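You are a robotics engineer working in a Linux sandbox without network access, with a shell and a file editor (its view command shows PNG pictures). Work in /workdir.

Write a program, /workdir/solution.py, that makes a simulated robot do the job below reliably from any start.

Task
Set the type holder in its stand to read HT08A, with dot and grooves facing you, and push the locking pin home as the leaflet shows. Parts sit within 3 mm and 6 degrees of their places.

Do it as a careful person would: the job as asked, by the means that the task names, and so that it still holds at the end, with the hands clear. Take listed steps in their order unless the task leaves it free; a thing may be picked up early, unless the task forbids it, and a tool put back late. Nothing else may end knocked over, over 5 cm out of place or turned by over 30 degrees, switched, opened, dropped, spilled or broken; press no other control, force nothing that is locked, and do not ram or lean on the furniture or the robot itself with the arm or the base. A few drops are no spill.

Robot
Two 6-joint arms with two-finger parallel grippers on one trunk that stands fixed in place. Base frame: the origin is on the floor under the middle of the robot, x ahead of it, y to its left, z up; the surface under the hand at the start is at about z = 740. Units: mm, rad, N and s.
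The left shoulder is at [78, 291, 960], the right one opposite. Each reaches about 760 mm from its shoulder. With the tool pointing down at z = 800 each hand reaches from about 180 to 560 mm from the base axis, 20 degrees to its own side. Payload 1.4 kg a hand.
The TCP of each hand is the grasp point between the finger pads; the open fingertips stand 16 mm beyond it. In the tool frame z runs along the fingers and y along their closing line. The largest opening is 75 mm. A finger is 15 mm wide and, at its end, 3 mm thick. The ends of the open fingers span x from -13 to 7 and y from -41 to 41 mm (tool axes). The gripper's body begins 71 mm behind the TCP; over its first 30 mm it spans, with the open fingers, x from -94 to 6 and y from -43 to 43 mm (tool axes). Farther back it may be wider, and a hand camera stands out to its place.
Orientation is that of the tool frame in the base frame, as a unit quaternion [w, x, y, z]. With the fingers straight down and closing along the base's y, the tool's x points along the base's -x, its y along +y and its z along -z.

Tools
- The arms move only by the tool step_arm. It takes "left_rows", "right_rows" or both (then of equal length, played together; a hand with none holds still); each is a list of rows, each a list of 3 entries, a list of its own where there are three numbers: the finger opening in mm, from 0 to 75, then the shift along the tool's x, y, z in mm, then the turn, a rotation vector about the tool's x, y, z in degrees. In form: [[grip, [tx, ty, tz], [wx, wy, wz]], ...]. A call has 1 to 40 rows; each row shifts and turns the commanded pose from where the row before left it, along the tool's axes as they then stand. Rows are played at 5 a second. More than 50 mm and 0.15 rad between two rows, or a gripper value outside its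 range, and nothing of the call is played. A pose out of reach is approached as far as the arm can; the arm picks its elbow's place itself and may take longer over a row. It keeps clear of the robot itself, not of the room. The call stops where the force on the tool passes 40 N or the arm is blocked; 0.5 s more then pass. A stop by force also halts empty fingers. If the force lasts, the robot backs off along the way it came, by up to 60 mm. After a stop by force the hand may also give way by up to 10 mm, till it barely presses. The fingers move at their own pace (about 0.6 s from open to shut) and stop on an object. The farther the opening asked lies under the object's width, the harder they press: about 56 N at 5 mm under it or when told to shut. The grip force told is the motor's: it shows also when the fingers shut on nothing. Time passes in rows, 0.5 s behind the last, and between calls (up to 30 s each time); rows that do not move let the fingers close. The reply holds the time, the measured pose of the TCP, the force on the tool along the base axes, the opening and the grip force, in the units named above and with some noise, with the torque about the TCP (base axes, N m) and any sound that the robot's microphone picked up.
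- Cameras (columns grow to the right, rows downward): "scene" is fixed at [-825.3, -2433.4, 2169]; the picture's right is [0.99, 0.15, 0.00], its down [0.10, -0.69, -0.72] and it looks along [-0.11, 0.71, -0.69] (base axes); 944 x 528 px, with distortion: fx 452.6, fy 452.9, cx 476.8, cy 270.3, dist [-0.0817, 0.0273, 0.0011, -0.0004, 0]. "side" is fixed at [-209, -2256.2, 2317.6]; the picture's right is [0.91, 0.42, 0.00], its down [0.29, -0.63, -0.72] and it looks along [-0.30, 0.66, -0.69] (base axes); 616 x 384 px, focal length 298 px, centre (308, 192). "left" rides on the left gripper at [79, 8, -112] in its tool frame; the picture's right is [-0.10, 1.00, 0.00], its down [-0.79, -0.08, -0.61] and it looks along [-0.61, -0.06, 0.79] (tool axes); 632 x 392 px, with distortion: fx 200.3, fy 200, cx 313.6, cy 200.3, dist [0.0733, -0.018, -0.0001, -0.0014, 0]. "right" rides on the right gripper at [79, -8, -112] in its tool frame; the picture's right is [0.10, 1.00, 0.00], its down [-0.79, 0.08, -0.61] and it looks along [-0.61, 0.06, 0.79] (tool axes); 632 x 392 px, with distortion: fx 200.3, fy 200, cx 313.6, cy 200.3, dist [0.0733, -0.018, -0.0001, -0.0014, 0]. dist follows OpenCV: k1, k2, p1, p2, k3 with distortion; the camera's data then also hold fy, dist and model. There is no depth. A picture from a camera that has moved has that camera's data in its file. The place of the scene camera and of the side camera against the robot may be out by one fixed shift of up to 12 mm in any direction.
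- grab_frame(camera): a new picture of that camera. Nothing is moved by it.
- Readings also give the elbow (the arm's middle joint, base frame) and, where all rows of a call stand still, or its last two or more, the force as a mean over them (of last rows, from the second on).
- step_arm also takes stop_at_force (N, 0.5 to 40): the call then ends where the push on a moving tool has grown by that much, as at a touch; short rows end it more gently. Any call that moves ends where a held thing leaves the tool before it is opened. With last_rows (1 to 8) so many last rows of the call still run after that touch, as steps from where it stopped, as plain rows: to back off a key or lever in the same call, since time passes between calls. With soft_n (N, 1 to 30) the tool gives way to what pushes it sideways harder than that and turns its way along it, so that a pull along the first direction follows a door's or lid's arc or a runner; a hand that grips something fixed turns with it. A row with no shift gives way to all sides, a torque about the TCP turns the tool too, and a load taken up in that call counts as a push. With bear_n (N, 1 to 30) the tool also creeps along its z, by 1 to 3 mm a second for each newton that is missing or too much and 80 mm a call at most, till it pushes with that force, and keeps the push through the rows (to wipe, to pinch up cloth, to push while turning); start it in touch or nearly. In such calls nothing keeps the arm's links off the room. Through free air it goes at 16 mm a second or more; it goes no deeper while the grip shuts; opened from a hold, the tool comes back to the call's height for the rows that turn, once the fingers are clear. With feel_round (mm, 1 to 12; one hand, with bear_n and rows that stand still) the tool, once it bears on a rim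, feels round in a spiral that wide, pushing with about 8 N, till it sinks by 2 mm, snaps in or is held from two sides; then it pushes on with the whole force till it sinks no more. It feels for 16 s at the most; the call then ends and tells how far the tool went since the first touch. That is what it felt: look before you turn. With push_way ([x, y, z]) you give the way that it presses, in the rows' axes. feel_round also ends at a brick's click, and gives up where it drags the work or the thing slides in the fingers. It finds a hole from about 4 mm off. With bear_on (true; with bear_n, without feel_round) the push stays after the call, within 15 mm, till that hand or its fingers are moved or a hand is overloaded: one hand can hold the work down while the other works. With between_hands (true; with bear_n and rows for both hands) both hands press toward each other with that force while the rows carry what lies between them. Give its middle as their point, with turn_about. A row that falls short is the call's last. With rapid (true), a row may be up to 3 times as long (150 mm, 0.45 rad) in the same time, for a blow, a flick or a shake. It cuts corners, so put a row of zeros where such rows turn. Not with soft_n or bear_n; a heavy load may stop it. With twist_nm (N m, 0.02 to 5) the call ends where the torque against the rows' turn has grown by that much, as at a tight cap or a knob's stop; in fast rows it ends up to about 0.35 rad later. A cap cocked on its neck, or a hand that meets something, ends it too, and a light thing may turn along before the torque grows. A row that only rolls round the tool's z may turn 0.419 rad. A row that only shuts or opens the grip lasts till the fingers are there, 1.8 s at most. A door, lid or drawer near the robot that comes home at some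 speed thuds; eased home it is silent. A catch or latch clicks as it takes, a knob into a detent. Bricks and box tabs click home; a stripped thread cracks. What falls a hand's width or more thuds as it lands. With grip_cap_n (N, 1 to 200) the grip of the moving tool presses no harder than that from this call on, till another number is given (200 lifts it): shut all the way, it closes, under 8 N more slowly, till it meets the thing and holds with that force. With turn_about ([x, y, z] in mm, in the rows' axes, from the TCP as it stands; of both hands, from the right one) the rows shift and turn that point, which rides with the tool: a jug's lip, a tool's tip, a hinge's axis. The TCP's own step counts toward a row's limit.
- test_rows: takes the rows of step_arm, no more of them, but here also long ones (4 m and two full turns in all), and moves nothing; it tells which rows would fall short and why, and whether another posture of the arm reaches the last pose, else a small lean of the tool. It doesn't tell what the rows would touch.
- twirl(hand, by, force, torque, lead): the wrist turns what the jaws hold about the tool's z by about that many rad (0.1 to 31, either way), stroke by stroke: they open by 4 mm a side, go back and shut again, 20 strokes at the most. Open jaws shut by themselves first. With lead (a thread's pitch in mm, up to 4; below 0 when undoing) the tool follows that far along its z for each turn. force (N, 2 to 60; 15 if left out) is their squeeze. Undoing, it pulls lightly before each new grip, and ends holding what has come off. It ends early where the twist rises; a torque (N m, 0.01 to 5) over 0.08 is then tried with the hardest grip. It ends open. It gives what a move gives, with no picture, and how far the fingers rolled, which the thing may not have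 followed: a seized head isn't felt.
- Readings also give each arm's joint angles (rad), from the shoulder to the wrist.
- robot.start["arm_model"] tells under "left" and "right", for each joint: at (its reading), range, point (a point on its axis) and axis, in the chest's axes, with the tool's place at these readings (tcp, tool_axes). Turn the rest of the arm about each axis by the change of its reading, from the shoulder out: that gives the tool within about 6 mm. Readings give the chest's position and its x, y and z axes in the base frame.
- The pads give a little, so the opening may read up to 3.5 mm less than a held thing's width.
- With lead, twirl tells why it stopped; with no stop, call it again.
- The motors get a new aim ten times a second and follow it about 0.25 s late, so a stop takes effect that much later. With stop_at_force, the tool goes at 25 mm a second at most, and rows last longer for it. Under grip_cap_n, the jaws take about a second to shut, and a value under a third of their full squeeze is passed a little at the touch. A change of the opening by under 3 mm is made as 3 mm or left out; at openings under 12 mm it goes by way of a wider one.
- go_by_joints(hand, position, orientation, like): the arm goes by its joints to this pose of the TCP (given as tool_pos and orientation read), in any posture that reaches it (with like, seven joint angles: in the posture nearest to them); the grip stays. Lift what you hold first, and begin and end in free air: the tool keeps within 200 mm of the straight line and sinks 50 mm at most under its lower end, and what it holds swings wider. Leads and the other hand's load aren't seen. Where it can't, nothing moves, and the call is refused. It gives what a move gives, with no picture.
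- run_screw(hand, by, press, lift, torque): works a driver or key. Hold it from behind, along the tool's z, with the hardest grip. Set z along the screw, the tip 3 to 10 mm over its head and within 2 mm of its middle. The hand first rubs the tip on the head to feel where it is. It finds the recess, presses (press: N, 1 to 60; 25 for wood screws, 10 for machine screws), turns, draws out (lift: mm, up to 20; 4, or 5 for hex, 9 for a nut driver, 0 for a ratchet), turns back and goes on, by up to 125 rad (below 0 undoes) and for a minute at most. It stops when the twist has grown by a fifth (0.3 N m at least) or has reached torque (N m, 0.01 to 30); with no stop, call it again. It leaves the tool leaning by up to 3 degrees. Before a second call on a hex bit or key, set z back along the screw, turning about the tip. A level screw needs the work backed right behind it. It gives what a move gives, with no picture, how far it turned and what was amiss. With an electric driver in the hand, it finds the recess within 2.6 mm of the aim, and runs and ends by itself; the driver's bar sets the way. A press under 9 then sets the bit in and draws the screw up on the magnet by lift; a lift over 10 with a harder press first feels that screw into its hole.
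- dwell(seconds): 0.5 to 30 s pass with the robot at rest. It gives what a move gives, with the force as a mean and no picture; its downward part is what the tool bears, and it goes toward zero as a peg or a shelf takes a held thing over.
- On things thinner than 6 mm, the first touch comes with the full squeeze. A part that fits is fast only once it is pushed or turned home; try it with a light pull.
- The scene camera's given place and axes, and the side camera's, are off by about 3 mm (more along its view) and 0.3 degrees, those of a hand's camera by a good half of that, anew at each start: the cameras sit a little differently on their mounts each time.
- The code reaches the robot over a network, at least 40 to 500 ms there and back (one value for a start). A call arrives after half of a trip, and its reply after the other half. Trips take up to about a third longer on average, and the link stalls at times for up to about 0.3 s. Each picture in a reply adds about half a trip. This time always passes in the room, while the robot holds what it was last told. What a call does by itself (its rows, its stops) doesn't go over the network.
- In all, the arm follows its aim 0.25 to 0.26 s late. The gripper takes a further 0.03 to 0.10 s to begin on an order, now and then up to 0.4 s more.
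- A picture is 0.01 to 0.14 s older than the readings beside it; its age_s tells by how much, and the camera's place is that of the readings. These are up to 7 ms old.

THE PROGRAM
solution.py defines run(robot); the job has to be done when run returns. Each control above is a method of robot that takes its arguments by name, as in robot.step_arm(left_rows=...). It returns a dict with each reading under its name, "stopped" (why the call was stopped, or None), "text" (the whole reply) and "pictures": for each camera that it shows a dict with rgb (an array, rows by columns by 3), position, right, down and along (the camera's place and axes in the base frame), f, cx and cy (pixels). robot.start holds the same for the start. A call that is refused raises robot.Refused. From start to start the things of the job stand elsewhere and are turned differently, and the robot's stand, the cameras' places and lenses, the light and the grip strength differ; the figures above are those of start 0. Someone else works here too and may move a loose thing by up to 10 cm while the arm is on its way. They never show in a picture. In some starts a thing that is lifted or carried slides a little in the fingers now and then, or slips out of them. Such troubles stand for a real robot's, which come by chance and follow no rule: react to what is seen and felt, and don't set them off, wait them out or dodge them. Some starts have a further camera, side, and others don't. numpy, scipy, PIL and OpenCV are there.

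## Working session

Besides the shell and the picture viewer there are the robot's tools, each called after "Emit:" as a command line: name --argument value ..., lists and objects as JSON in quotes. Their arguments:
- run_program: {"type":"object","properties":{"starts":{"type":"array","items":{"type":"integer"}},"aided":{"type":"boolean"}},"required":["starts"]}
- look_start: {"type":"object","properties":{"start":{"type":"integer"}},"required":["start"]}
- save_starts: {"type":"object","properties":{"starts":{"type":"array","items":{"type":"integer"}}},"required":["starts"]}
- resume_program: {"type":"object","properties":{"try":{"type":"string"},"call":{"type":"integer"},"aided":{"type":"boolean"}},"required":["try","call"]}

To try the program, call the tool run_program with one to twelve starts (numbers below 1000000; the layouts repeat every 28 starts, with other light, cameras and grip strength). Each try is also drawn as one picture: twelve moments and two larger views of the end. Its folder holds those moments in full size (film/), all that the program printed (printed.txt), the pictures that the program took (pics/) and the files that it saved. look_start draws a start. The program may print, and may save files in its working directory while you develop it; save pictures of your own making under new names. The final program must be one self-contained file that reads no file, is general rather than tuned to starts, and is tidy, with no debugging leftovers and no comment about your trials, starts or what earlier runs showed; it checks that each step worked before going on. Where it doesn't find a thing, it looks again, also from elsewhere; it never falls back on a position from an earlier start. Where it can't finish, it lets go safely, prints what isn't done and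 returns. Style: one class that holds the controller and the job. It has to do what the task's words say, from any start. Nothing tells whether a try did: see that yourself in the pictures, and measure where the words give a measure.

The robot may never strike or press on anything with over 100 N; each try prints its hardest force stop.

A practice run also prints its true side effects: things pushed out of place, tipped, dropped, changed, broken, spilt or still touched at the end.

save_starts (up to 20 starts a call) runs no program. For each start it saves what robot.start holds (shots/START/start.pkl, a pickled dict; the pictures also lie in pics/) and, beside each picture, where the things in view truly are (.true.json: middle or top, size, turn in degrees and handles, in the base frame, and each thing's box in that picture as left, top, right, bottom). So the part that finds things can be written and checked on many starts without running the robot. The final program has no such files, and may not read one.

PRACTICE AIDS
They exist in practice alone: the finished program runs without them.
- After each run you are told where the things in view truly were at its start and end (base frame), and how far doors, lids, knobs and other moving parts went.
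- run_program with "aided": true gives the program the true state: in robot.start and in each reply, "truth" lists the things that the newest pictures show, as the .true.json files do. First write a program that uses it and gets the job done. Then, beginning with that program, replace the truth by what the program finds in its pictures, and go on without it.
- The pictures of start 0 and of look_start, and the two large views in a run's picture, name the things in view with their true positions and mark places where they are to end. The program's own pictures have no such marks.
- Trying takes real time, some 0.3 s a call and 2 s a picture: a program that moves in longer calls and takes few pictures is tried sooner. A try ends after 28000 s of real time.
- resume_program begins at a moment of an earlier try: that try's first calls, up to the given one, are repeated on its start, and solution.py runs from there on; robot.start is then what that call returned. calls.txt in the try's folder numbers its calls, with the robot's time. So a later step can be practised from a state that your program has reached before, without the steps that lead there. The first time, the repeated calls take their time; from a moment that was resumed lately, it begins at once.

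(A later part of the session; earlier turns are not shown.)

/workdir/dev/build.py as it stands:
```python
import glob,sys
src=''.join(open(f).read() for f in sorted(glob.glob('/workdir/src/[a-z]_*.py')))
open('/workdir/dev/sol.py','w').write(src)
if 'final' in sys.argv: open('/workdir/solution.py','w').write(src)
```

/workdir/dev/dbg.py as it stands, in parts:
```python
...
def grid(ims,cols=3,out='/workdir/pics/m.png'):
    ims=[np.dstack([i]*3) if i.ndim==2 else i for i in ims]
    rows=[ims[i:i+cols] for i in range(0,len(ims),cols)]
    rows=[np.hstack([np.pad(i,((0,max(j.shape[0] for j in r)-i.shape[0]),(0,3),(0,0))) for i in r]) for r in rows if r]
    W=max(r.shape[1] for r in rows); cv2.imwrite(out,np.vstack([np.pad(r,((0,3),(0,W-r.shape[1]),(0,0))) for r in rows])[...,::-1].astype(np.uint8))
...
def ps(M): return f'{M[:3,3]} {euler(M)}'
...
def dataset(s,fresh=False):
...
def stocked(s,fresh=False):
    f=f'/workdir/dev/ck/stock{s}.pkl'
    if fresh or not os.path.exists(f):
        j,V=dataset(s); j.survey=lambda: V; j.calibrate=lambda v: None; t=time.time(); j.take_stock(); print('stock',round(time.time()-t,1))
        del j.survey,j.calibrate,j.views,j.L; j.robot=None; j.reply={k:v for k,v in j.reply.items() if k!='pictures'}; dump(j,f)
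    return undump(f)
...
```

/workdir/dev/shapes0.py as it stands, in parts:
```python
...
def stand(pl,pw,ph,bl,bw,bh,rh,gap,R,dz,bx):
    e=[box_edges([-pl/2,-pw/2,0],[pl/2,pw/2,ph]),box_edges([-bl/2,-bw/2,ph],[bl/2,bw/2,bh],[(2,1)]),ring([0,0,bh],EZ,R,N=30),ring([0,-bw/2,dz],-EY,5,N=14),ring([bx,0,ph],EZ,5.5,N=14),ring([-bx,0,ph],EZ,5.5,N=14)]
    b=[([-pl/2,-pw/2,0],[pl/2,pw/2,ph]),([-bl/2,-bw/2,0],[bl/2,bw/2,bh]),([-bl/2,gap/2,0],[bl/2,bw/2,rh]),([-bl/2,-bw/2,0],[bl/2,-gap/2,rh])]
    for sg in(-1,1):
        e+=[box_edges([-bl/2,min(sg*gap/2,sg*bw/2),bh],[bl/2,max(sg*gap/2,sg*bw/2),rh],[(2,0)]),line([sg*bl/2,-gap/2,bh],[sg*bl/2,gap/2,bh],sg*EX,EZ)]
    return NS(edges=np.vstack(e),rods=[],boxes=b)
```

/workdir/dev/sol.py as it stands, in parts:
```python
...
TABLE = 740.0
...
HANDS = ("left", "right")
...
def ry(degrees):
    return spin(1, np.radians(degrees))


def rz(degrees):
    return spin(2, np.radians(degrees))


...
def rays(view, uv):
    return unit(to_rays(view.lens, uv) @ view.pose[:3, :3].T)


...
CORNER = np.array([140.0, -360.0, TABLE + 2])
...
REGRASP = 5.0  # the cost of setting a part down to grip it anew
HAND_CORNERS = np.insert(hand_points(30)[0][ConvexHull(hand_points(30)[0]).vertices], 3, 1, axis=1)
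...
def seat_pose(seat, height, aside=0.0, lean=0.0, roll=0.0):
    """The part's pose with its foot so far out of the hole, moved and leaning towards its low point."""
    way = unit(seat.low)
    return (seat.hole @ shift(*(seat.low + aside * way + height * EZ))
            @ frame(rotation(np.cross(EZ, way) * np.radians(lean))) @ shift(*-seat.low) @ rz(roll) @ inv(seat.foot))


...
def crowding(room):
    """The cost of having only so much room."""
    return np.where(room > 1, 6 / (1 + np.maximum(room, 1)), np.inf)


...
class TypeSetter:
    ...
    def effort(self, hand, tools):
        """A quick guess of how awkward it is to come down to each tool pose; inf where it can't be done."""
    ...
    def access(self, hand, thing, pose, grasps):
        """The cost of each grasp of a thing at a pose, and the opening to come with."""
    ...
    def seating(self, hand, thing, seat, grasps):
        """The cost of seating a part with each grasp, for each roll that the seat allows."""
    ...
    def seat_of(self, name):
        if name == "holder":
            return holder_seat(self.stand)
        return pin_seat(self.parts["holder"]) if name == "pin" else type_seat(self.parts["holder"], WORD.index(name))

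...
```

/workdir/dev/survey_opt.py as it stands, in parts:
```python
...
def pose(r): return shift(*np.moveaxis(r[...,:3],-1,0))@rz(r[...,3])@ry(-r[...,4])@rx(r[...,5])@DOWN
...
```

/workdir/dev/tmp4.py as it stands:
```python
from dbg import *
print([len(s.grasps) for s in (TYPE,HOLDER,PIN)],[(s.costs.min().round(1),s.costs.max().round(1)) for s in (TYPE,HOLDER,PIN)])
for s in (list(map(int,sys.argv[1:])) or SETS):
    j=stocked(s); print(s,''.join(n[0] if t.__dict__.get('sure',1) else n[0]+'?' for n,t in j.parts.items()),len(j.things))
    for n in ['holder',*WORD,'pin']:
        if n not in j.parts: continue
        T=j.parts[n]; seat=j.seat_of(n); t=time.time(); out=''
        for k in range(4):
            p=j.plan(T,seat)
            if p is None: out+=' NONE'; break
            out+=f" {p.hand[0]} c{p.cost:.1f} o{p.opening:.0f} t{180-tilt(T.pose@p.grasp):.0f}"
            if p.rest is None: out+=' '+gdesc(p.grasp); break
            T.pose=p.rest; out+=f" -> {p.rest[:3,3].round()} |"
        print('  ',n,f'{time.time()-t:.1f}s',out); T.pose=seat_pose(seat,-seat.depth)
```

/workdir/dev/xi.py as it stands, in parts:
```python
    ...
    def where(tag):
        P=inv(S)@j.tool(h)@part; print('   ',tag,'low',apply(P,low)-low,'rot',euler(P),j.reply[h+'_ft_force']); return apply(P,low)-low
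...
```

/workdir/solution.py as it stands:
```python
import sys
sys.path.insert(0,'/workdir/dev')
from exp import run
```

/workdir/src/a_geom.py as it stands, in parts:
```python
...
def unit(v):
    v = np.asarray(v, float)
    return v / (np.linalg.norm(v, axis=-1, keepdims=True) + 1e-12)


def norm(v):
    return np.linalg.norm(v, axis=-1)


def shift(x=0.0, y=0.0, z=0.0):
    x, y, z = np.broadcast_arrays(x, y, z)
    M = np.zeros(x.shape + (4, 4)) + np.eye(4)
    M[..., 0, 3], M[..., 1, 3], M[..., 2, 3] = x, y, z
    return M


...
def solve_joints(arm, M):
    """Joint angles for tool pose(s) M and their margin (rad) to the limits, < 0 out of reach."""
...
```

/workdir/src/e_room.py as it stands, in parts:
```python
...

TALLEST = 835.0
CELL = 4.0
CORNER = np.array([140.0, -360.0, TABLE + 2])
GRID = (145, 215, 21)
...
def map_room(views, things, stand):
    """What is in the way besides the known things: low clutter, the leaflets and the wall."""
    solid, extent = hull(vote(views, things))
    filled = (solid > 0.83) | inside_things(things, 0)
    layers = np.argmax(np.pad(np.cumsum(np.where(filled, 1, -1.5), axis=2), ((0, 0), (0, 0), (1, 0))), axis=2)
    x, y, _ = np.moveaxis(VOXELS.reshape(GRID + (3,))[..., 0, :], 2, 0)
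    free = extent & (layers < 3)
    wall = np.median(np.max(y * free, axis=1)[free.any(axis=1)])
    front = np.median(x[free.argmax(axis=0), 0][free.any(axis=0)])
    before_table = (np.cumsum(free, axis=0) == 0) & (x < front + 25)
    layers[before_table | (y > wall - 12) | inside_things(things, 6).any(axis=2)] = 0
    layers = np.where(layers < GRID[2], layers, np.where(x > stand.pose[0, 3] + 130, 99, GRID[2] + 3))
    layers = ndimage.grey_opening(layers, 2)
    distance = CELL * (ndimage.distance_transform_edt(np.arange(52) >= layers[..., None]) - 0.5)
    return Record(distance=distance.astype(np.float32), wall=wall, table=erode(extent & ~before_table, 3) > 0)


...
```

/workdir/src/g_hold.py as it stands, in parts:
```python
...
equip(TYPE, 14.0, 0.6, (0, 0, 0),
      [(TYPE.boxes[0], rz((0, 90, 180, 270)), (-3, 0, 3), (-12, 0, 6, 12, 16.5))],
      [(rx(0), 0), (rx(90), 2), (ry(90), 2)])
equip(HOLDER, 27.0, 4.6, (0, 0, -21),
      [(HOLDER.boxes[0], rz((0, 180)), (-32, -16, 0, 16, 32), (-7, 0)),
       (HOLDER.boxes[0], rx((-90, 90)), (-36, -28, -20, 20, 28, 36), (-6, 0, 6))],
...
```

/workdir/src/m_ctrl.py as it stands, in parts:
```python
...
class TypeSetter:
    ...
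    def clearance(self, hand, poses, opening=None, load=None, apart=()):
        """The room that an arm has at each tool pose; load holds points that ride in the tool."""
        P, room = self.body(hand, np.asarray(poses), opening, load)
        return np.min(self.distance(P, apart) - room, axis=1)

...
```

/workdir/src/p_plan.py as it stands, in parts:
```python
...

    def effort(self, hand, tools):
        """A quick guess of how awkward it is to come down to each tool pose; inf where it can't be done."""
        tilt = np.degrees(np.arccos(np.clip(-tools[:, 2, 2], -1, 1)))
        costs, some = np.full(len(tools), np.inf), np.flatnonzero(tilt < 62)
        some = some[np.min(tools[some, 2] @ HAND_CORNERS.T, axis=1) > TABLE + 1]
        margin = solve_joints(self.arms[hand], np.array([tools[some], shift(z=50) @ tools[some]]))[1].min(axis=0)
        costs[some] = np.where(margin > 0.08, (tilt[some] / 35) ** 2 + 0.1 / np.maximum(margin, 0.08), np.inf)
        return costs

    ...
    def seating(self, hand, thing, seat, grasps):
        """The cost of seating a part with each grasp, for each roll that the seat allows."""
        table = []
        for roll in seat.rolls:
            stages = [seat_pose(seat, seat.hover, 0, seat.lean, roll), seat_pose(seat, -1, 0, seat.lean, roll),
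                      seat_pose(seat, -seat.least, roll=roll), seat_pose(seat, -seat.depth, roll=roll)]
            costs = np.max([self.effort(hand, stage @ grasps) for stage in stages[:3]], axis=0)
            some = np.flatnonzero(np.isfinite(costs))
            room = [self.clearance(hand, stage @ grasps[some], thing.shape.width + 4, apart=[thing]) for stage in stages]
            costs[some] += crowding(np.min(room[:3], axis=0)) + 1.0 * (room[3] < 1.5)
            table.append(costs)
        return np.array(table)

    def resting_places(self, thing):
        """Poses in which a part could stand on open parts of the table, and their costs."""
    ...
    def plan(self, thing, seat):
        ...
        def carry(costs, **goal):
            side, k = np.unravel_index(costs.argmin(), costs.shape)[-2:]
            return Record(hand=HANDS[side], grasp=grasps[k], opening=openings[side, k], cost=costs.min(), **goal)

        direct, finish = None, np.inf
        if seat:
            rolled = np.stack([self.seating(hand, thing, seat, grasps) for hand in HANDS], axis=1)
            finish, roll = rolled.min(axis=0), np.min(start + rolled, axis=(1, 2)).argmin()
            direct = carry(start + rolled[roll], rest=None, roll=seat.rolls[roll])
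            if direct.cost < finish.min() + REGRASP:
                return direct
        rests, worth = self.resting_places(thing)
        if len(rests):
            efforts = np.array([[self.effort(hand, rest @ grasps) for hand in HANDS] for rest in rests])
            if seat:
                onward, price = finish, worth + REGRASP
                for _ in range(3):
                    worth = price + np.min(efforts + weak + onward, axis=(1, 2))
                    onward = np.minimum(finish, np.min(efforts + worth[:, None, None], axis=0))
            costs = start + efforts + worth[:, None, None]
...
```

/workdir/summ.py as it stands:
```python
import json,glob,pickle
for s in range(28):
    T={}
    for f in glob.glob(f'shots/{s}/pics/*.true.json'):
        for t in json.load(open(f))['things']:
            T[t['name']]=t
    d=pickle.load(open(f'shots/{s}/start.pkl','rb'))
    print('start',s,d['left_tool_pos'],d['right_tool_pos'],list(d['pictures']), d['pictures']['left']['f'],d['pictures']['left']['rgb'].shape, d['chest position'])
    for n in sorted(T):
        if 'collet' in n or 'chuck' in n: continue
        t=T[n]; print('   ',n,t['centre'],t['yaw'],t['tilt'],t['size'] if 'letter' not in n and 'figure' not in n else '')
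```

```bash
cd /workdir/dev; cat > tmp5.py <<'EOF'
from dbg import *
for s in (4,7,14):
    j=stocked(s); print(s,ps(j.stand.pose))
    for n in ('holder','H','T','A','pin'):
        T=j.parts[n]; seat=j.seat_of(n); G=T.shape.grasps
        for h in HANDS:
            st=[seat_pose(seat, seat.hover, 0, seat.lean), seat_pose(seat, -1, 0, seat.lean),seat_pose(seat, -seat.least)]
            e=np.max([j.effort(h,S@G) for S in st],0); ok=np.isfinite(e); room=np.array([j.clearance(h,S@G[ok],T.shape.width+4,apart=[T]) for S in st]).reshape(3,-1)
            f=j.seating(h,T,seat,G).min(0); a=j.access(h,T,T.pose,G)[0]
            print('  ',n,h,'ik',ok.sum(),'room',(room>1).sum(1),'fin',np.isfinite(f).sum(),f.min().round(1),'| access ik',np.isfinite(j.effort(h,T.pose@G)).sum(),np.isfinite(a).sum(),a.min().round(1),'both',np.isfinite(a+f).sum())
        if n!='T': T.pose=seat_pose(seat,-seat.depth)
EOF
python3 tmp5.py
```

```text
4 [467.83  48.26 739.14] [ -0.02  -0.03 -89.97]
   holder left ik 77 room [77 77 26] fin 26 2.0 | access ik 121 8 5.4 both 0
   holder right ik 36 room [36 36 18] fin 18 2.1 | access ik 98 11 5.3 both 0
   H left ik 205 room [205 175 160] fin 160 1.1 | access ik 345 181 0.6 both 55
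   H right ik 75 room [75 60 60] fin 60 1.8 | access ik 317 145 0.6 both 2
   T left ik 198 room [198 100  53] fin 53 2.1 | access ik 362 214 0.4 both 2
   T right ik 79 room [79 42 24] fin 24 2.7 | access ik 42 28 1.4 both 0
   A left ik 105 room [105  86  84] fin 84 1.2 | access ik 355 211 0.3 both 0
   A right ik 107 room [107  88  84] fin 84 1.1 | access ik 12 0 inf both 0
   pin left ik 65 room [18 36  4] fin 30 2.1 | access ik 8 8 1.6 both 0
   pin right ik 188 room [ 70 103 136] fin 41 1.6 | access ik 20 20 1.0 both 4
7 [572.38 144.54 739.03] [ -0.05   0.03 -90.78]
   holder left ik 9 room [9 9 0] fin 0 inf | access ik 17 0 inf both 0
   holder right ik 0 room [0 0 0] fin 0 inf | access ik 41 16 1.6 both 0
   H left ik 55 room [55 45 43] fin 43 1.7 | access ik 25 4 1.8 both 0
   H right ik 0 room [0 0 0] fin 0 inf | access ik 0 0 inf both 0
   T left ik 50 room [50 18  0] fin 0 inf | access ik 393 307 0.3 both 0
   T right ik 0 room [0 0 0] fin 0 inf | access ik 3 0 inf both 0
   A left ik 45 room [45 36 36] fin 36 1.7 | access ik 330 211 0.5 both 6
   A right ik 3 room [3 1 1] fin 1 5.6 | access ik 0 0 inf both 0
   pin left ik 86 room [18 27  4] fin 30 2.0 | access ik 23 17 0.9 both 3
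   pin right ik 42 room [ 5 12 42] fin 22 3.0 | access ik 71 58 0.9 both 3
14 [467.35  47.68 739.53] [  0.19   0.32 -90.28]
   holder left ik 77 room [77 77 26] fin 26 2.0 | access ik 142 103 0.7 both 0
   holder right ik 36 room [36 36 18] fin 18 2.1 | access ik 0 0 inf both 0
   H left ik 204 room [204 174 158] fin 158 1.1 | access ik 372 224 0.4 both 14
   H right ik 75 room [75 60 60] fin 60 1.8 | access ik 0 0 inf both 0
   T left ik 198 room [198 100  53] fin 53 2.1 | access ik 153 0 inf both 0
   T right ik 84 room [84 42 24] fin 24 2.7 | access ik 38 0 inf both 0
   A left ik 105 room [105  86  84] fin 84 1.3 | access ik 136 0 inf both 0
   A right ik 109 room [109  90  85] fin 85 1.1 | access ik 153 1 5.8 both 1
   pin left ik 82 room [18 36  4] fin 30 2.1 | access ik 35 2 4.1 both 0
   pin right ik 161 room [ 68  96 109] fin 43 1.6 | access ik 58 11 4.0 both 1
```

```bash
cd /workdir/dev; cat > tmp5.py <<'EOF'
from dbg import *
j=stocked(7); arm=j.arms['left']; print(arm.links, np.degrees(arm.limits).T)
for sx,sy in ((572,145),(572,50),(520,50)):
  for yaw in (0,180):
    print(sx,sy,yaw)
    for z in (803,860):
        M=shift(sx,sy,z)@rz(-90+yaw)@ry(180+np.arange(-60,61,10))@shift(z=-10); q,m=solve_joints(arm,M); print('  m',m,'\n  el',np.degrees(q[:,2]).round(), 'yaw',np.degrees(q[[0,6,12],4]).round(),'roll',np.degrees(q[[0,6,12],5]).round())
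EOF
python3 tmp5.py; cd ..; python3 summ.py 2>/dev/null | grep -E "^start|type block" | awk '/^start/{printf "%s:",$2} /type block/{printf "%s%s ",$3,$4}'
```

```text
[[ 60.   300.   960.  ]
 [ 19.96   0.     0.  ]
 [  0.     0.   264.03]
 [  0.     0.   252.31]
 [  0.     0.    73.95]
 [  0.     0.     0.  ]
 [ 44.02   0.03 166.29]] [[-172.99  -88.    -11.75  -74.25  -88.   -117.99]
 [ 148.01  118.    161.25  101.75   88.    118.01]]
572 145 0
  m [ 0.41  0.39  0.33  0.21  0.   -0.36 -0.79 -1.28 -1.82 -2.42 -3.06 -3.75 -4.48] 
  el [38. 37. 33. 27. 14.  0.  0.  0.  0.  0.  0.  0.  0.] yaw [ 60.   0. -47.] roll [85. 69. 38.]
  m [ 0.3   0.24  0.12 -0.16 -0.42 -0.79 -1.21 -1.66 -2.15 -2.67 -3.22 -3.8  -4.4 ] 
  el [32. 28. 21.  5.  0.  0.  0.  0.  0.  0.  0.  0.  0.] yaw [ 60.   0. -47.] roll [85. 69. 38.]
572 145 180
  m [-3.46 -2.67 -1.96 -1.35 -0.81 -0.37 -0.01  0.2   0.3   0.36  0.37  0.35  0.28] 
  el [ 0.  0.  0.  0.  0.  0. 14. 26. 32. 35. 36. 34. 30.] yaw [-49.  -0.  60.] roll [-138. -102.  -86.]
  m [-3.64 -2.96 -2.32 -1.75 -1.24 -0.8  -0.42 -0.15  0.12  0.23  0.29  0.31  0.29] 
  el [ 0.  0.  0.  0.  0.  0.  0.  6. 21. 28. 31. 32. 31.] yaw [-49.  -0.  60.] roll [-138. -102.  -86.]
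572 50 0
  m [ 0.5   0.36  0.14 -0.31 -0.86 -1.47 -2.15 -2.87 -3.64 -4.44 -5.27 -6.1  -6.93] 
  el [43. 35. 22.  0.  0.  0.  0.  0.  0.  0.  0.  0.  0.] yaw [ 58.   0. -42.] roll [65. 60. 31.]
  m [ 0.42  0.21 -0.25 -0.71 -1.28 -1.9  -2.56 -3.25 -3.97 -4.69 -5.42 -6.14 -6.83] 
  el [38. 26.  0.  0.  0.  0.  0.  0.  0.  0.  0.  0.  0.] yaw [ 58.   0. -42.] roll [65. 60. 31.]
572 50 180
  m [-5.65 -4.71 -3.8  -2.95 -2.18 -1.48 -0.87 -0.35  0.06  0.22  0.23  0.23  0.2 ] 
  el [ 0.  0.  0.  0.  0.  0.  0.  0. 18. 30. 36. 40. 43.] yaw [-44.  -0.  59.] roll [-146. -112. -106.]
  m [-5.82 -4.99 -4.15 -3.35 -2.6  -1.91 -1.29 -0.73 -0.26  0.12  0.23  0.23  0.2 ] 
  el [ 0.  0.  0.  0.  0.  0.  0.  0.  0. 21. 32. 38. 43.] yaw [-44.  -0.  59.] roll [-146. -112. -106.]
520 50 0
  m [ 0.54  0.72  0.72  0.57  0.36 -0.01 -0.68 -1.41 -2.17 -2.97 -3.78 -4.6  -5.39] 
  el [68. 63. 56. 47. 35. 14.  0.  0.  0.  0.  0.  0.  0.] yaw [ 57.   0. -40.] roll [63. 57. 28.]
  m [ 0.54  0.72  0.61  0.42  0.14 -0.44 -1.1  -1.79 -2.49 -3.21 -3.93 -4.63 -5.29] 
  el [65. 58. 49. 38. 22.  0.  0.  0.  0.  0.  0.  0.  0.] yaw [ 57.   0. -40.] roll [63. 57. 28.]
520 50 180
  m [-4.12 -3.21 -2.32 -1.48 -0.71 -0.02  0.07  0.12  0.16  0.19  0.2   0.2   0.17] 
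  el [ 0.  0.  0.  0.  0. 13. 35. 46. 54. 60. 64. 66. 68.] yaw [-42.  -0.  59.] roll [-149. -114. -108.]
  m [-4.28 -3.48 -2.67 -1.88 -1.14 -0.45  0.07  0.12  0.16  0.19  0.2   0.2   0.17] 
  el [ 0.  0.  0.  0.  0.  0. 22. 38. 48. 55. 61. 65. 69.] yaw [-42.  -0.  59.] roll [-149. -114. -108.]
0:[390.0,100.0, 1:[340.0,100.0, 2:[340.0,150.0, 3:[340.0,100.0, 4:[340.0,100.0, 5:[340.0,150.0, 6:[290.0,100.0, 7:[438.0,201.0, 8:[395.0,154.0, 9:[338.0,121.0, 10:[315.0,153.0, 11:[340.0,150.0, 12:[390.0,100.0, 13:[390.0,100.0, 14:[340.0,100.0, 15:[284.0,137.0, 16:[390.0,100.0, 17:[390.0,100.0, 18:[340.0,200.0, 19:[340.0,150.0, 20:[339.0,150.0, 21:22:[440.0,100.0, 23:[390.0,150.0, 24:[340.0,100.0, 25:[390.0,150.0, 26:[340.0,100.0, 27:[440.0,100.0, 
```

```bash
cd /workdir/dev; cat > tmp5.py <<'EOF'
from dbg import *
ims=[]
for s in (14,4):
    j,V=dataset(s); sift=cv2.SIFT_create(); K=[sift.detectAndCompute(cv2.resize(cv2.cvtColor(v.rgb,cv2.COLOR_RGB2GRAY),None,fx=2,fy=2),cv2.resize(v.clear,None,fx=2,fy=2)) for v in V]; pts=[]
    for a in range(len(V)):
        for b in range(a):
            m=[x for x,y in cv2.BFMatcher().knnMatch(K[a][1],K[b][1],k=2) if x.distance<.7*y.distance]
            if not m: continue
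            ra=rays(V[a],np.array([K[a][0][x.queryIdx].pt for x in m])/2-.25); rb=rays(V[b],np.array([K[b][0][x.trainIdx].pt for x in m])/2-.25); oa,ob=V[a].pose[:3,3],V[b].pose[:3,3]
            n=np.cross(ra,rb); t=np.sum(np.cross(ob-oa,rb)*n,1)/np.sum(n*n,1); miss=np.abs(unit(n)@(ob-oa)); ok=(miss<1.5)&(t>50)&(norm(n)>.2); pts+=list(oa+ra[ok]*t[ok,None])
    P=np.array(pts); L=P[(P[:,0]>590)&(P[:,1]>-100)&(P[:,1]<330)&(P[:,2]>750)&(P[:,2]<1100)]
    A=np.c_[np.ones(len(L)),L[:,1]-50,L[:,2]-740]; w=np.ones(len(L))
    for _ in range(30): c=np.linalg.lstsq(A*w[:,None],L[:,0]*w,rcond=None)[0]; w=1/np.sqrt(1+((A@c-L[:,0])/3)**2)
    print(s,len(L),c,np.percentile(L[w>.5,2],[0,50,100]),(w>.5).sum()); 
    jj=stocked(s); d=jj.room.distance; print(' map x at y=50',CORNER[0]+4*(100+np.argmax(d[100:,102,10]<0)), 'wall',jj.room.wall, np.sort(P[(P[:,1]>400)&(P[:,2]>760),1]).round()[:30])
    ims+=[V[i].rgb for i in (7,15,16)]
    print({n:t.pose[:3,3].round() for n,t in jj.parts.items()})
grid(ims,3)
EOF
python3 tmp5.py
```

```text
14 725 [605.66   0.01   0.57] [751.78 823.34 999.15] 689
 map x at y=50 600.0 wall 424.0 []
{'holder': array([549., 277., 804.]), 'pin': array([274., 122., 746.]), 'V': array([315., 166., 766.]), 'X': array([314.,  75., 766.]), 'M': array([360., 121., 768.]), 'T': array([544.,  63., 760.]), 'H': array([457., 274., 761.]), 'A': array([397.,  70., 756.]), '8': array([569., 177., 762.])}
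4 595 [603.27   0.14   0.58] [753.55 822.   993.89] 584
 map x at y=50 596.0 wall 428.0 []
{'holder': array([493., 162., 790.]), 'pin': array([445., -71., 745.]), 'V': array([314., 167., 766.]), 'T': array([300., 218., 761.]), 'X': array([315.,  76., 766.]), '0': array([246., -56., 760.]), 'A': array([364., 308., 761.]), '8': array([405., 161., 761.]), 'M': array([360., 121., 768.]), 'H': array([400.,  37., 763.])}
```

View /workdir/pics/m.png

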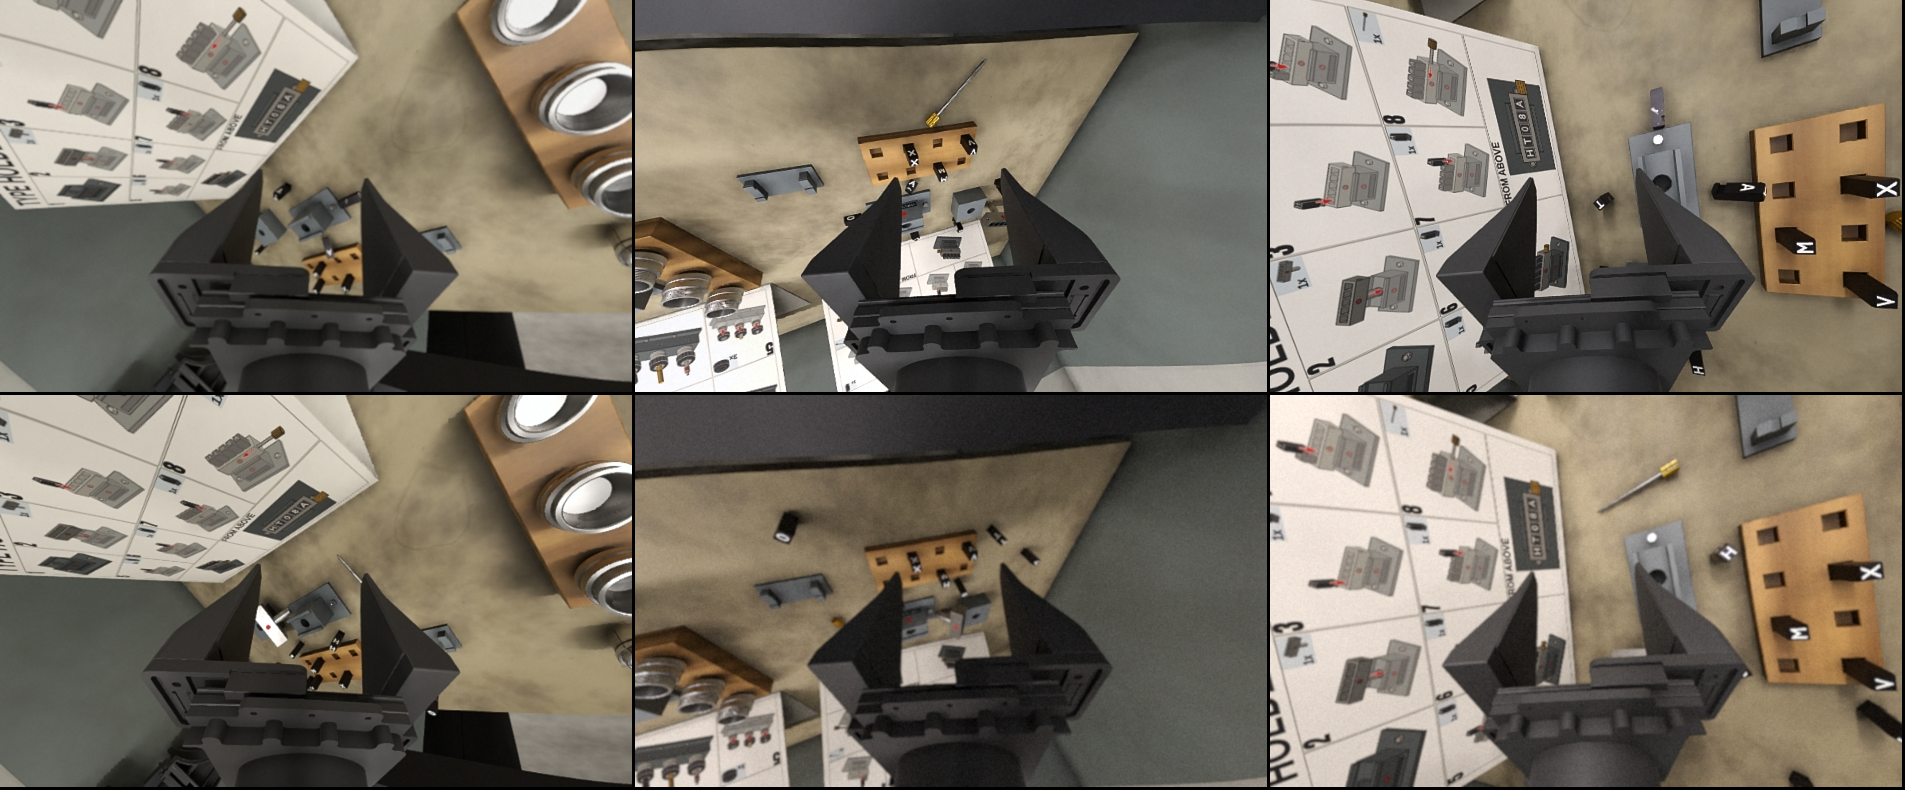

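```bash
cd /workdir; python3 - <<'EOF'
p='/workdir/src/e_room.py'; s=open(p).read()
s=s.replace('''    layers = np.where(layers < GRID[2], layers, np.where(x > stand.pose[0, 3] + 130, 99, GRID[2] + 3))
''','''    unseen_top, behind_stand = layers == GRID[2], x > stand.pose[0, 3] + 90
    leaflets = 3 + LEAFLET_SLOPE * np.cumsum(unseen_top & behind_stand, axis=0)
    least = np.where(behind_stand & (y > stand.pose[1, 3] - 240), 0, GRID[2] + 3)
    layers = np.where(unseen_top, np.maximum(leaflets, least), layers)
''')
s=s.replace("TALLEST = 835.0\n","TALLEST = 835.0\nLEAFLET_SLOPE = 1.8\n")
open(p,'w').write(s)
p='/workdir/src/g_hold.py'; s=open(p).read()
s=s.replace("(-12, 0, 6, 12, 16.5)","(-10, 0, 6, 11, 15, 18)").replace("(-32, -16, 0, 16, 32), (-7, 0))","(-30, -15, 0, 15, 30), (-5, 0, 4))")
open(p,'w').write(s)
p='/workdir/src/p_plan.py'; s=open(p).read()
s=s.replace("def effort(self, hand, tools):","def effort(self, hand, tools, lift=35):").replace("shift(z=50) @ tools[some]","shift(z=lift) @ tools[some]").replace("self.effort(hand, stage @ grasps) for","self.effort(hand, stage @ grasps, 0) for")
open(p,'w').write(s)
EOF
python3 dev/build.py; cd dev; rm ck/stock*; (python3 tmp4.py 4 7 14 3 > /tmp/a.txt &  python3 tmp4.py 6 8 9 20 25 > /tmp/b.txt; wait); cat /tmp/a.txt /tmp/b.txt | cut -c1-200
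```

```text
[2592, 2376, 1944] [(np.float64(1.2), np.float64(3.8)), (np.float64(1.6), np.float64(6.8)), (np.float64(2.1), np.float64(9.1))]
stock 18.1
4 hpVTX0A8MH 14
   holder 2.5s  l c40.0 o35 t56 -> [480. 320. 787.] | l c18.3 o43 t0 -> [480. 320. 787.] | l c18.2 o43 t0 -> [480. 320. 787.] | l c18.2 o43 t0 -> [480. 320. 787.] |
   H 2.8s  l c4.1 o30 t9 [ 3. -0. 11.] x[ 1.  -0.   0.2] z[ 0.2 -0.  -1. ]
   T 0.8s  l c5.4 o30 t19 [ 3.  0. 11.] x[-0.9  0.  -0.3] z[ 0.3  0.  -0.9]
   0 1.6s  l c7.5 o30 t19 [-0. -3. 18.] x[-0.  -0.9 -0.3] z[ 0.   0.3 -0.9]
   8 1.2s  r c5.9 o30 t32 [ 3. -0. 11.] x[ 0.9 -0.  -0.5] z[-0.5  0.  -0.9]
   A 1.2s  l c14.4 o30 t2 -> [360. 300. 762.] | l c5.9 o30 t30 [ 3.  0. 15.] x[-0.9  0.  -0.5] z[ 0.5  0.  -0.9]
   pin 0.8s  r c11.5 o30 t27 [12. -0.  4.] x[ 0.9 -0.  -0.5] z[-0.5  0.  -0.9]
stock 15.8
7 hpTAXM8V0?H 13
   holder 0.3s  NONE
   H 0.4s  NONE
   T 0.6s  NONE
   0 0.6s  NONE
   8 0.9s  NONE
   A 0.5s  NONE
   pin 0.6s  l c10.0 o30 t25 [12.  0.  4.] x[-0.9  0.  -0.3] z[ 0.3  0.  -0.9]
stock 17.0
14 hpVXMTHA8? 15
   holder 0.4s  l c7.3 o43 t20 [15.   0.  -9.5] x[-0.9  0.  -0.3] z[ 0.3  0.  -0.9]
   H 0.6s  l c4.0 o30 t11 [ 3. -0. 11.] x[ 1.  -0.   0.2] z[ 0.2 -0.  -1. ]
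   T 1.1s  l c6.1 o30 t21 [ 3.  0. 11.] x[-0.9  0.  -0.3] z[ 0.3  0.  -0.9]
   8 0.4s  l c4.5 o30 t31 [ 0.  0. 11.] x[-0.9  0.  -0.5] z[ 0.5  0.  -0.9]
   A 2.1s  r c23.5 o22 t43 -> [ 500. -140.  762.] | r c5.2 o30 t20 [ 3. -0. 11.] x[ 0.9 -0.  -0.3] z[-0.3  0.  -0.9]
   pin 1.0s  l c11.9 o22 t13 [6. 0. 4.] x[-1.   0.  -0.2] z[ 0.2  0.  -1. ]
stock 17.4
3 hpHVT8MX0A 14
   holder 1.1s  r c38.5 o43 t40 -> [ 540. -100.  787.] | r c18.9 o43 t50 -> [ 540. -100.  807.] | r c5.7 o43 t20 [ 0.   0.  -9.5] x[ 0.9 -0.  -0.3] z[-0.3  0.  -0.9]
   H 0.5s  r c4.5 o30 t31 [ 0.  0. 11.] x[-0.  -0.9 -0.5] z[ 0.   0.5 -0.9]
   T 1.0s  l c6.7 o30 t9 [-3.  0. 18.] x[ 1.  -0.   0.2] z[ 0.2 -0.  -1. ]
   0 1.7s  l c5.7 o30 t30 [ 3.  0. 15.] x[-0.9  0.  -0.5] z[ 0.5  0.  -0.9]
   8 0.8s  r c5.9 o30 t31 [ 3. -0. 11.] x[ 0.9 -0.  -0.5] z[-0.5  0.  -0.9]
   A 2.1s  l c6.9 o30 t30 [3. 0. 6.] x[-0.9  0.  -0.5] z[ 0.5  0.  -0.9]
   pin 1.1s  r c11.8 o30 t26 [12. -0.  4.] x[ 0.9 -0.  -0.5] z[-0.5  0.  -0.9]
[2592, 2376, 1944] [(np.float64(1.2), np.float64(3.8)), (np.float64(1.6), np.float64(6.8)), (np.float64(2.1), np.float64(9.1))]
stock 16.5
6 hp8THV0XM 13
   holder 1.0s  l c15.0 o43 t0 -> [400. 320. 807.] | l c7.6 o43 t10 [ 30.    0.  -13.5] x[-1.   0.  -0.2] z[ 0.2  0.  -1. ]
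   H 2.1s  r c9.6 o22 t41 [-0. -3. 11.] x[-0.  -0.8 -0.6] z[ 0.   0.6 -0.8]
   T 0.6s  l c5.8 o30 t31 [ 3.  0. 15.] x[-0.9  0.  -0.5] z[ 0.5  0.  -0.9]
   0 2.3s  r c13.6 o30 t1 -> [ 440. -120.  762.] | r c5.1 o30 t20 [ 3. -0. 11.] x[ 0.9 -0.  -0.3] z[-0.3  0.  -0.9]
   8 1.3s  r c4.6 o30 t11 [ 3. -0. 11.] x[ 1.  -0.  -0.2] z[-0.2  0.  -1. ]
   pin 1.0s  l c7.1 o30 t11 [9. 0. 4.] x[-1.   0.  -0.2] z[ 0.2  0.  -1. ]
stock 17.5
8 hpAVXHTM0? 14
   holder 0.4s  l c6.8 o43 t10 [ 30.   -0.  -13.5] x[ 1.  -0.   0.2] z[ 0.2 -0.  -1. ]
   H 0.5s  l c4.3 o30 t20 [-0. -3. 11.] x[-0.  -0.9 -0.3] z[ 0.   0.3 -0.9]
   T 2.3s  l c22.0 o22 t9 -> [440. 340. 762.] | l c9.4 o30 t40 [3. 0. 6.] x[-0.8  0.  -0.6] z[ 0.6  0.  -0.8]
   0 3.1s  l c18.0 o30 t22 -> [440. 340. 762.] | l c15.7 o30 t0 -> [440. 340. 762.] | l c15.7 o30 t0 -> [440. 340. 762.] | l c15.7 o30 t0 -> [440. 340. 762.] |
   A 1.2s  r c14.4 o30 t0 -> [ 340. -140.  762.] | l c4.4 o30 t30 [ 0.  0. 11.] x[-0.  -0.9 -0.5] z[ 0.   0.5 -0.9]
   pin 0.9s  NONE
stock 17.1
9 hpA8H0VMXT 13
   holder 0.8s  r c20.5 o43 t40 -> [560. -60. 807.] | l c7.5 o43 t40 [ 0.   0.  -9.5] x[-0.8  0.  -0.6] z[ 0.6  0.  -0.8]
   H 0.5s  l c4.0 o30 t20 [-0. -3. 11.] x[-0.  -0.9 -0.3] z[ 0.   0.3 -0.9]
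   T 1.4s  l c18.3 o30 t32 -> [500. 380. 762.] | l c7.4 o30 t20 [ 3. -0. 11.] x[ 0.9 -0.   0.3] z[ 0.3 -0.  -0.9]
   0 0.7s  l c8.2 o30 t18 [ 3. -0.  6.] x[ 0.9 -0.   0.3] z[ 0.3 -0.  -0.9]
   8 0.8s  l c7.6 o30 t40 [ 0.  0. 11.] x[-0.8  0.  -0.6] z[ 0.6  0.  -0.8]
   A 0.7s  l c7.2 o30 t30 [ 0.  0. 18.] x[ 0.9 -0.   0.5] z[ 0.5 -0.  -0.9]
   pin 1.5s  r c14.8 o22 t28 [12.    1.37  3.76] x[ 0.9 -0.2 -0.5] z[-0.5 -0.3 -0.8]
stock 17.3
20 hpTAVX0?H8 14
   holder 1.5s  l c26.0 o43 t55 -> [420. 380. 787.] | l c7.6 o43 t50 [15.  -0.  -9.5] x[ 0.8 -0.   0.6] z[ 0.6 -0.  -0.8]
   H 0.8s  l c3.7 o30 t10 [-0. -3. 11.] x[-0.  -1.  -0.2] z[ 0.   0.2 -1. ]
   T 1.1s  r c7.3 o30 t40 [ 3. -0. 11.] x[ 0.8 -0.  -0.6] z[-0.6  0.  -0.8]
   0 2.1s  l c17.2 o30 t9 -> [340. 360. 762.] | l c5.6 o30 t10 [3. 0. 0.] x[-1.   0.  -0.2] z[ 0.2  0.  -1. ]
   8 1.2s  l c4.8 o30 t20 [ 3.  0. 11.] x[-0.9  0.  -0.3] z[ 0.3  0.  -0.9]
   A 0.7s  r c7.3 o30 t41 [ 3. -0. 11.] x[ 0.8 -0.  -0.6] z[-0.6  0.  -0.8]
   pin 0.7s  l c7.0 o30 t13 [9. 0. 4.] x[-1.   0.  -0.2] z[ 0.2  0.  -1. ]
stock 13.5
25 hpVAMX8HT0? 14
   holder 2.0s  l c51.0 o35 t56 -> [460. 360. 787.] | l c28.6 o43 t10 -> [460. 360. 787.] | l c17.9 o43 t40 -> [460. 360. 807.] | l c6.4 o43 t10 [ 30.   -0.  -13.5] x[ 1.  -0.   0.2] z[ 0.2 -0.  -1. ]
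   H 0.4s  l c4.1 o30 t20 [-0. -3. 11.] x[-0.  -0.9 -0.3] z[ 0.   0.3 -0.9]
   T 0.8s  l c12.7 o22 t41 [-3.  0. 11.] x[-0.8  0.  -0.6] z[ 0.6  0.  -0.8]
   0 1.9s  l c16.6 o30 t0 -> [440. 320. 762.] | l c16.0 o30 t0 -> [460. 360. 762.] | l c7.2 o30 t30 [ 0.  0. 18.] x[ 0.9 -0.   0.5] z[ 0.5 -0.  -0.9]
   8 0.4s  l c8.1 o30 t30 [ 3. -0. 18.] x[ 0.9 -0.   0.5] z[ 0.5 -0.  -0.9]
   A 1.1s  l c15.8 o30 t1 -> [380. 360. 762.] | l c7.4 o30 t30 [ 3. -0. 18.] x[ 0.9 -0.   0.5] z[ 0.5 -0.  -0.9]
   pin 0.5s  r c12.2 o30 t27 [12. -0.  4.] x[ 0.9 -0.  -0.5] z[-0.5  0.  -0.9]
```

```bash
cd /workdir; python3 - <<'EOF'
p='/workdir/src/p_plan.py'; s=open(p).read()
a=s.index("        rests, worth = self.resting_places(thing)"); 
s=s[:a]+'''        rests, prices = self.resting_places(thing)
        efforts = np.array([[self.effort(hand, rest @ grasps) for hand in HANDS] for rest in rests]) + crowding(16)
        checked = []
        while len(rests) and len(checked) < 16:
            onward, worth = finish, prices
            for _ in range(3 if seat else 0):
                worth = prices + REGRASP + np.min(efforts + weak + onward, axis=(1, 2))
                onward = np.minimum(finish, np.min(efforts + worth[:, None, None], axis=0))
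            costs = np.min(start + efforts, axis=(1, 2)) + worth
            costs[checked] -= 0.3 * len(checked)
            k = costs.argmin()
            if not costs[k] < (direct.cost if direct else np.inf):
                break
            if k in checked:
                return carry(start + efforts[k] + worth[k], rest=rests[k])
            efforts[k] = [self.access(hand, thing, rests[k], grasps)[0] for hand in HANDS]
            checked.append(k)
        return direct if direct and direct.cost < np.inf else None
'''
s=s.replace('''        some = some[np.min(tools[some, 2] @ HAND_CORNERS.T, axis=1) > TABLE + 1]
''','''        some = some[(np.min(tools[some, 2] @ HAND_CORNERS.T, axis=1) > TABLE + 1)
                    & (np.max(tools[some, 1] @ HAND_CORNERS.T, axis=1) < self.room.wall - 12)]
''')
open(p,'w').write(s)
EOF
python3 dev/build.py; cd dev; cat > tmp5.py <<'EOF'
from dbg import *
for s in (7,8):
    j=stocked(s); print(s,ps(j.stand.pose))
    for n in ('holder','H','T','0','8','A','pin'):
        if n not in j.parts: continue
        T=j.parts[n]; seat=j.seat_of(n); G=T.shape.grasps; R=j.resting_places(T); print(n,ps(T.pose),len(R[0]))
        for h in HANDS:
            f=j.seating(h,T,seat,G).min(0); a=j.access(h,T,T.pose,G)[0]
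            if n in ('holder','T','pin'): print('  ',n,h,'fin',np.isfinite(f).sum(),f.min().round(1),'| access ik',np.isfinite(j.effort(h,T.pose@G)).sum(),np.isfinite(a).sum(),a.min().round(1),'both',np.isfinite(a+f).sum())
        T.pose=seat_pose(seat,-seat.depth)
EOF
python3 tmp5.py
```

```text
7 [572.38 144.54 739.03] [ -0.05   0.03 -90.78]
holder [470.99  95.88 766.04] [-73.83  -8.28  47.49] 72
   holder left fin 10 2.5 | access ik 29 1 5.0 both 0
   holder right fin 0 inf | access ik 44 18 1.6 both 0
H [512.4  176.89 746.17] [-86.09   0.3   87.11] 168
T [369.18 312.75 761.42] [ 0.66 -0.01  4.99] 168
   T left fin 0 inf | access ik 432 387 0.3 both 0
   T right fin 0 inf | access ik 6 0 inf both 0
0 [347.61 120.9  760.72] [  0.2   -0.12 160.51] 168
8 [523.85 249.3  760.94] [-0.88 -0.22 82.15] 168
A [511.1  289.93 762.33] [   0.23   -0.22 -108.94] 192
pin [383.32 -26.14 746.26] [ -2.05  -4.46 -73.14] 8
   pin left fin 33 2.0 | access ik 23 23 0.9 both 3
   pin right fin 28 2.9 | access ik 71 58 0.9 both 4
8 [524.6   95.92 740.33] [ -0.16   0.18 -90.56]
holder [499.52 328.99 806.08] [ -1.35  -0.07 168.08] 120
   holder left fin 66 1.3 | access ik 109 109 0.3 both 1
   holder right fin 14 3.1 | access ik 0 0 inf both 0
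H [469.13 -42.01 761.48] [  0.15   0.12 -67.34] 192
T [516.56 157.97 768.64] [   0.97    0.96 -125.04] 192
   T left fin 51 3.3 | access ik 384 1 4.2 both 0
   T right fin 0 inf | access ik 45 0 inf both 0
0 [611.1  179.68 761.16] [   1.96   -1.03 -122.68] 192
A [ 487.11 -156.45  762.37] [  0.39   0.06 -40.01] 192
pin [407.72 115.23 743.94] [-0.47  9.65 80.42] 24
   pin left fin 33 2.0 | access ik 4 0 inf both 0
   pin right fin 36 2.0 | access ik 0 0 inf both 0
```

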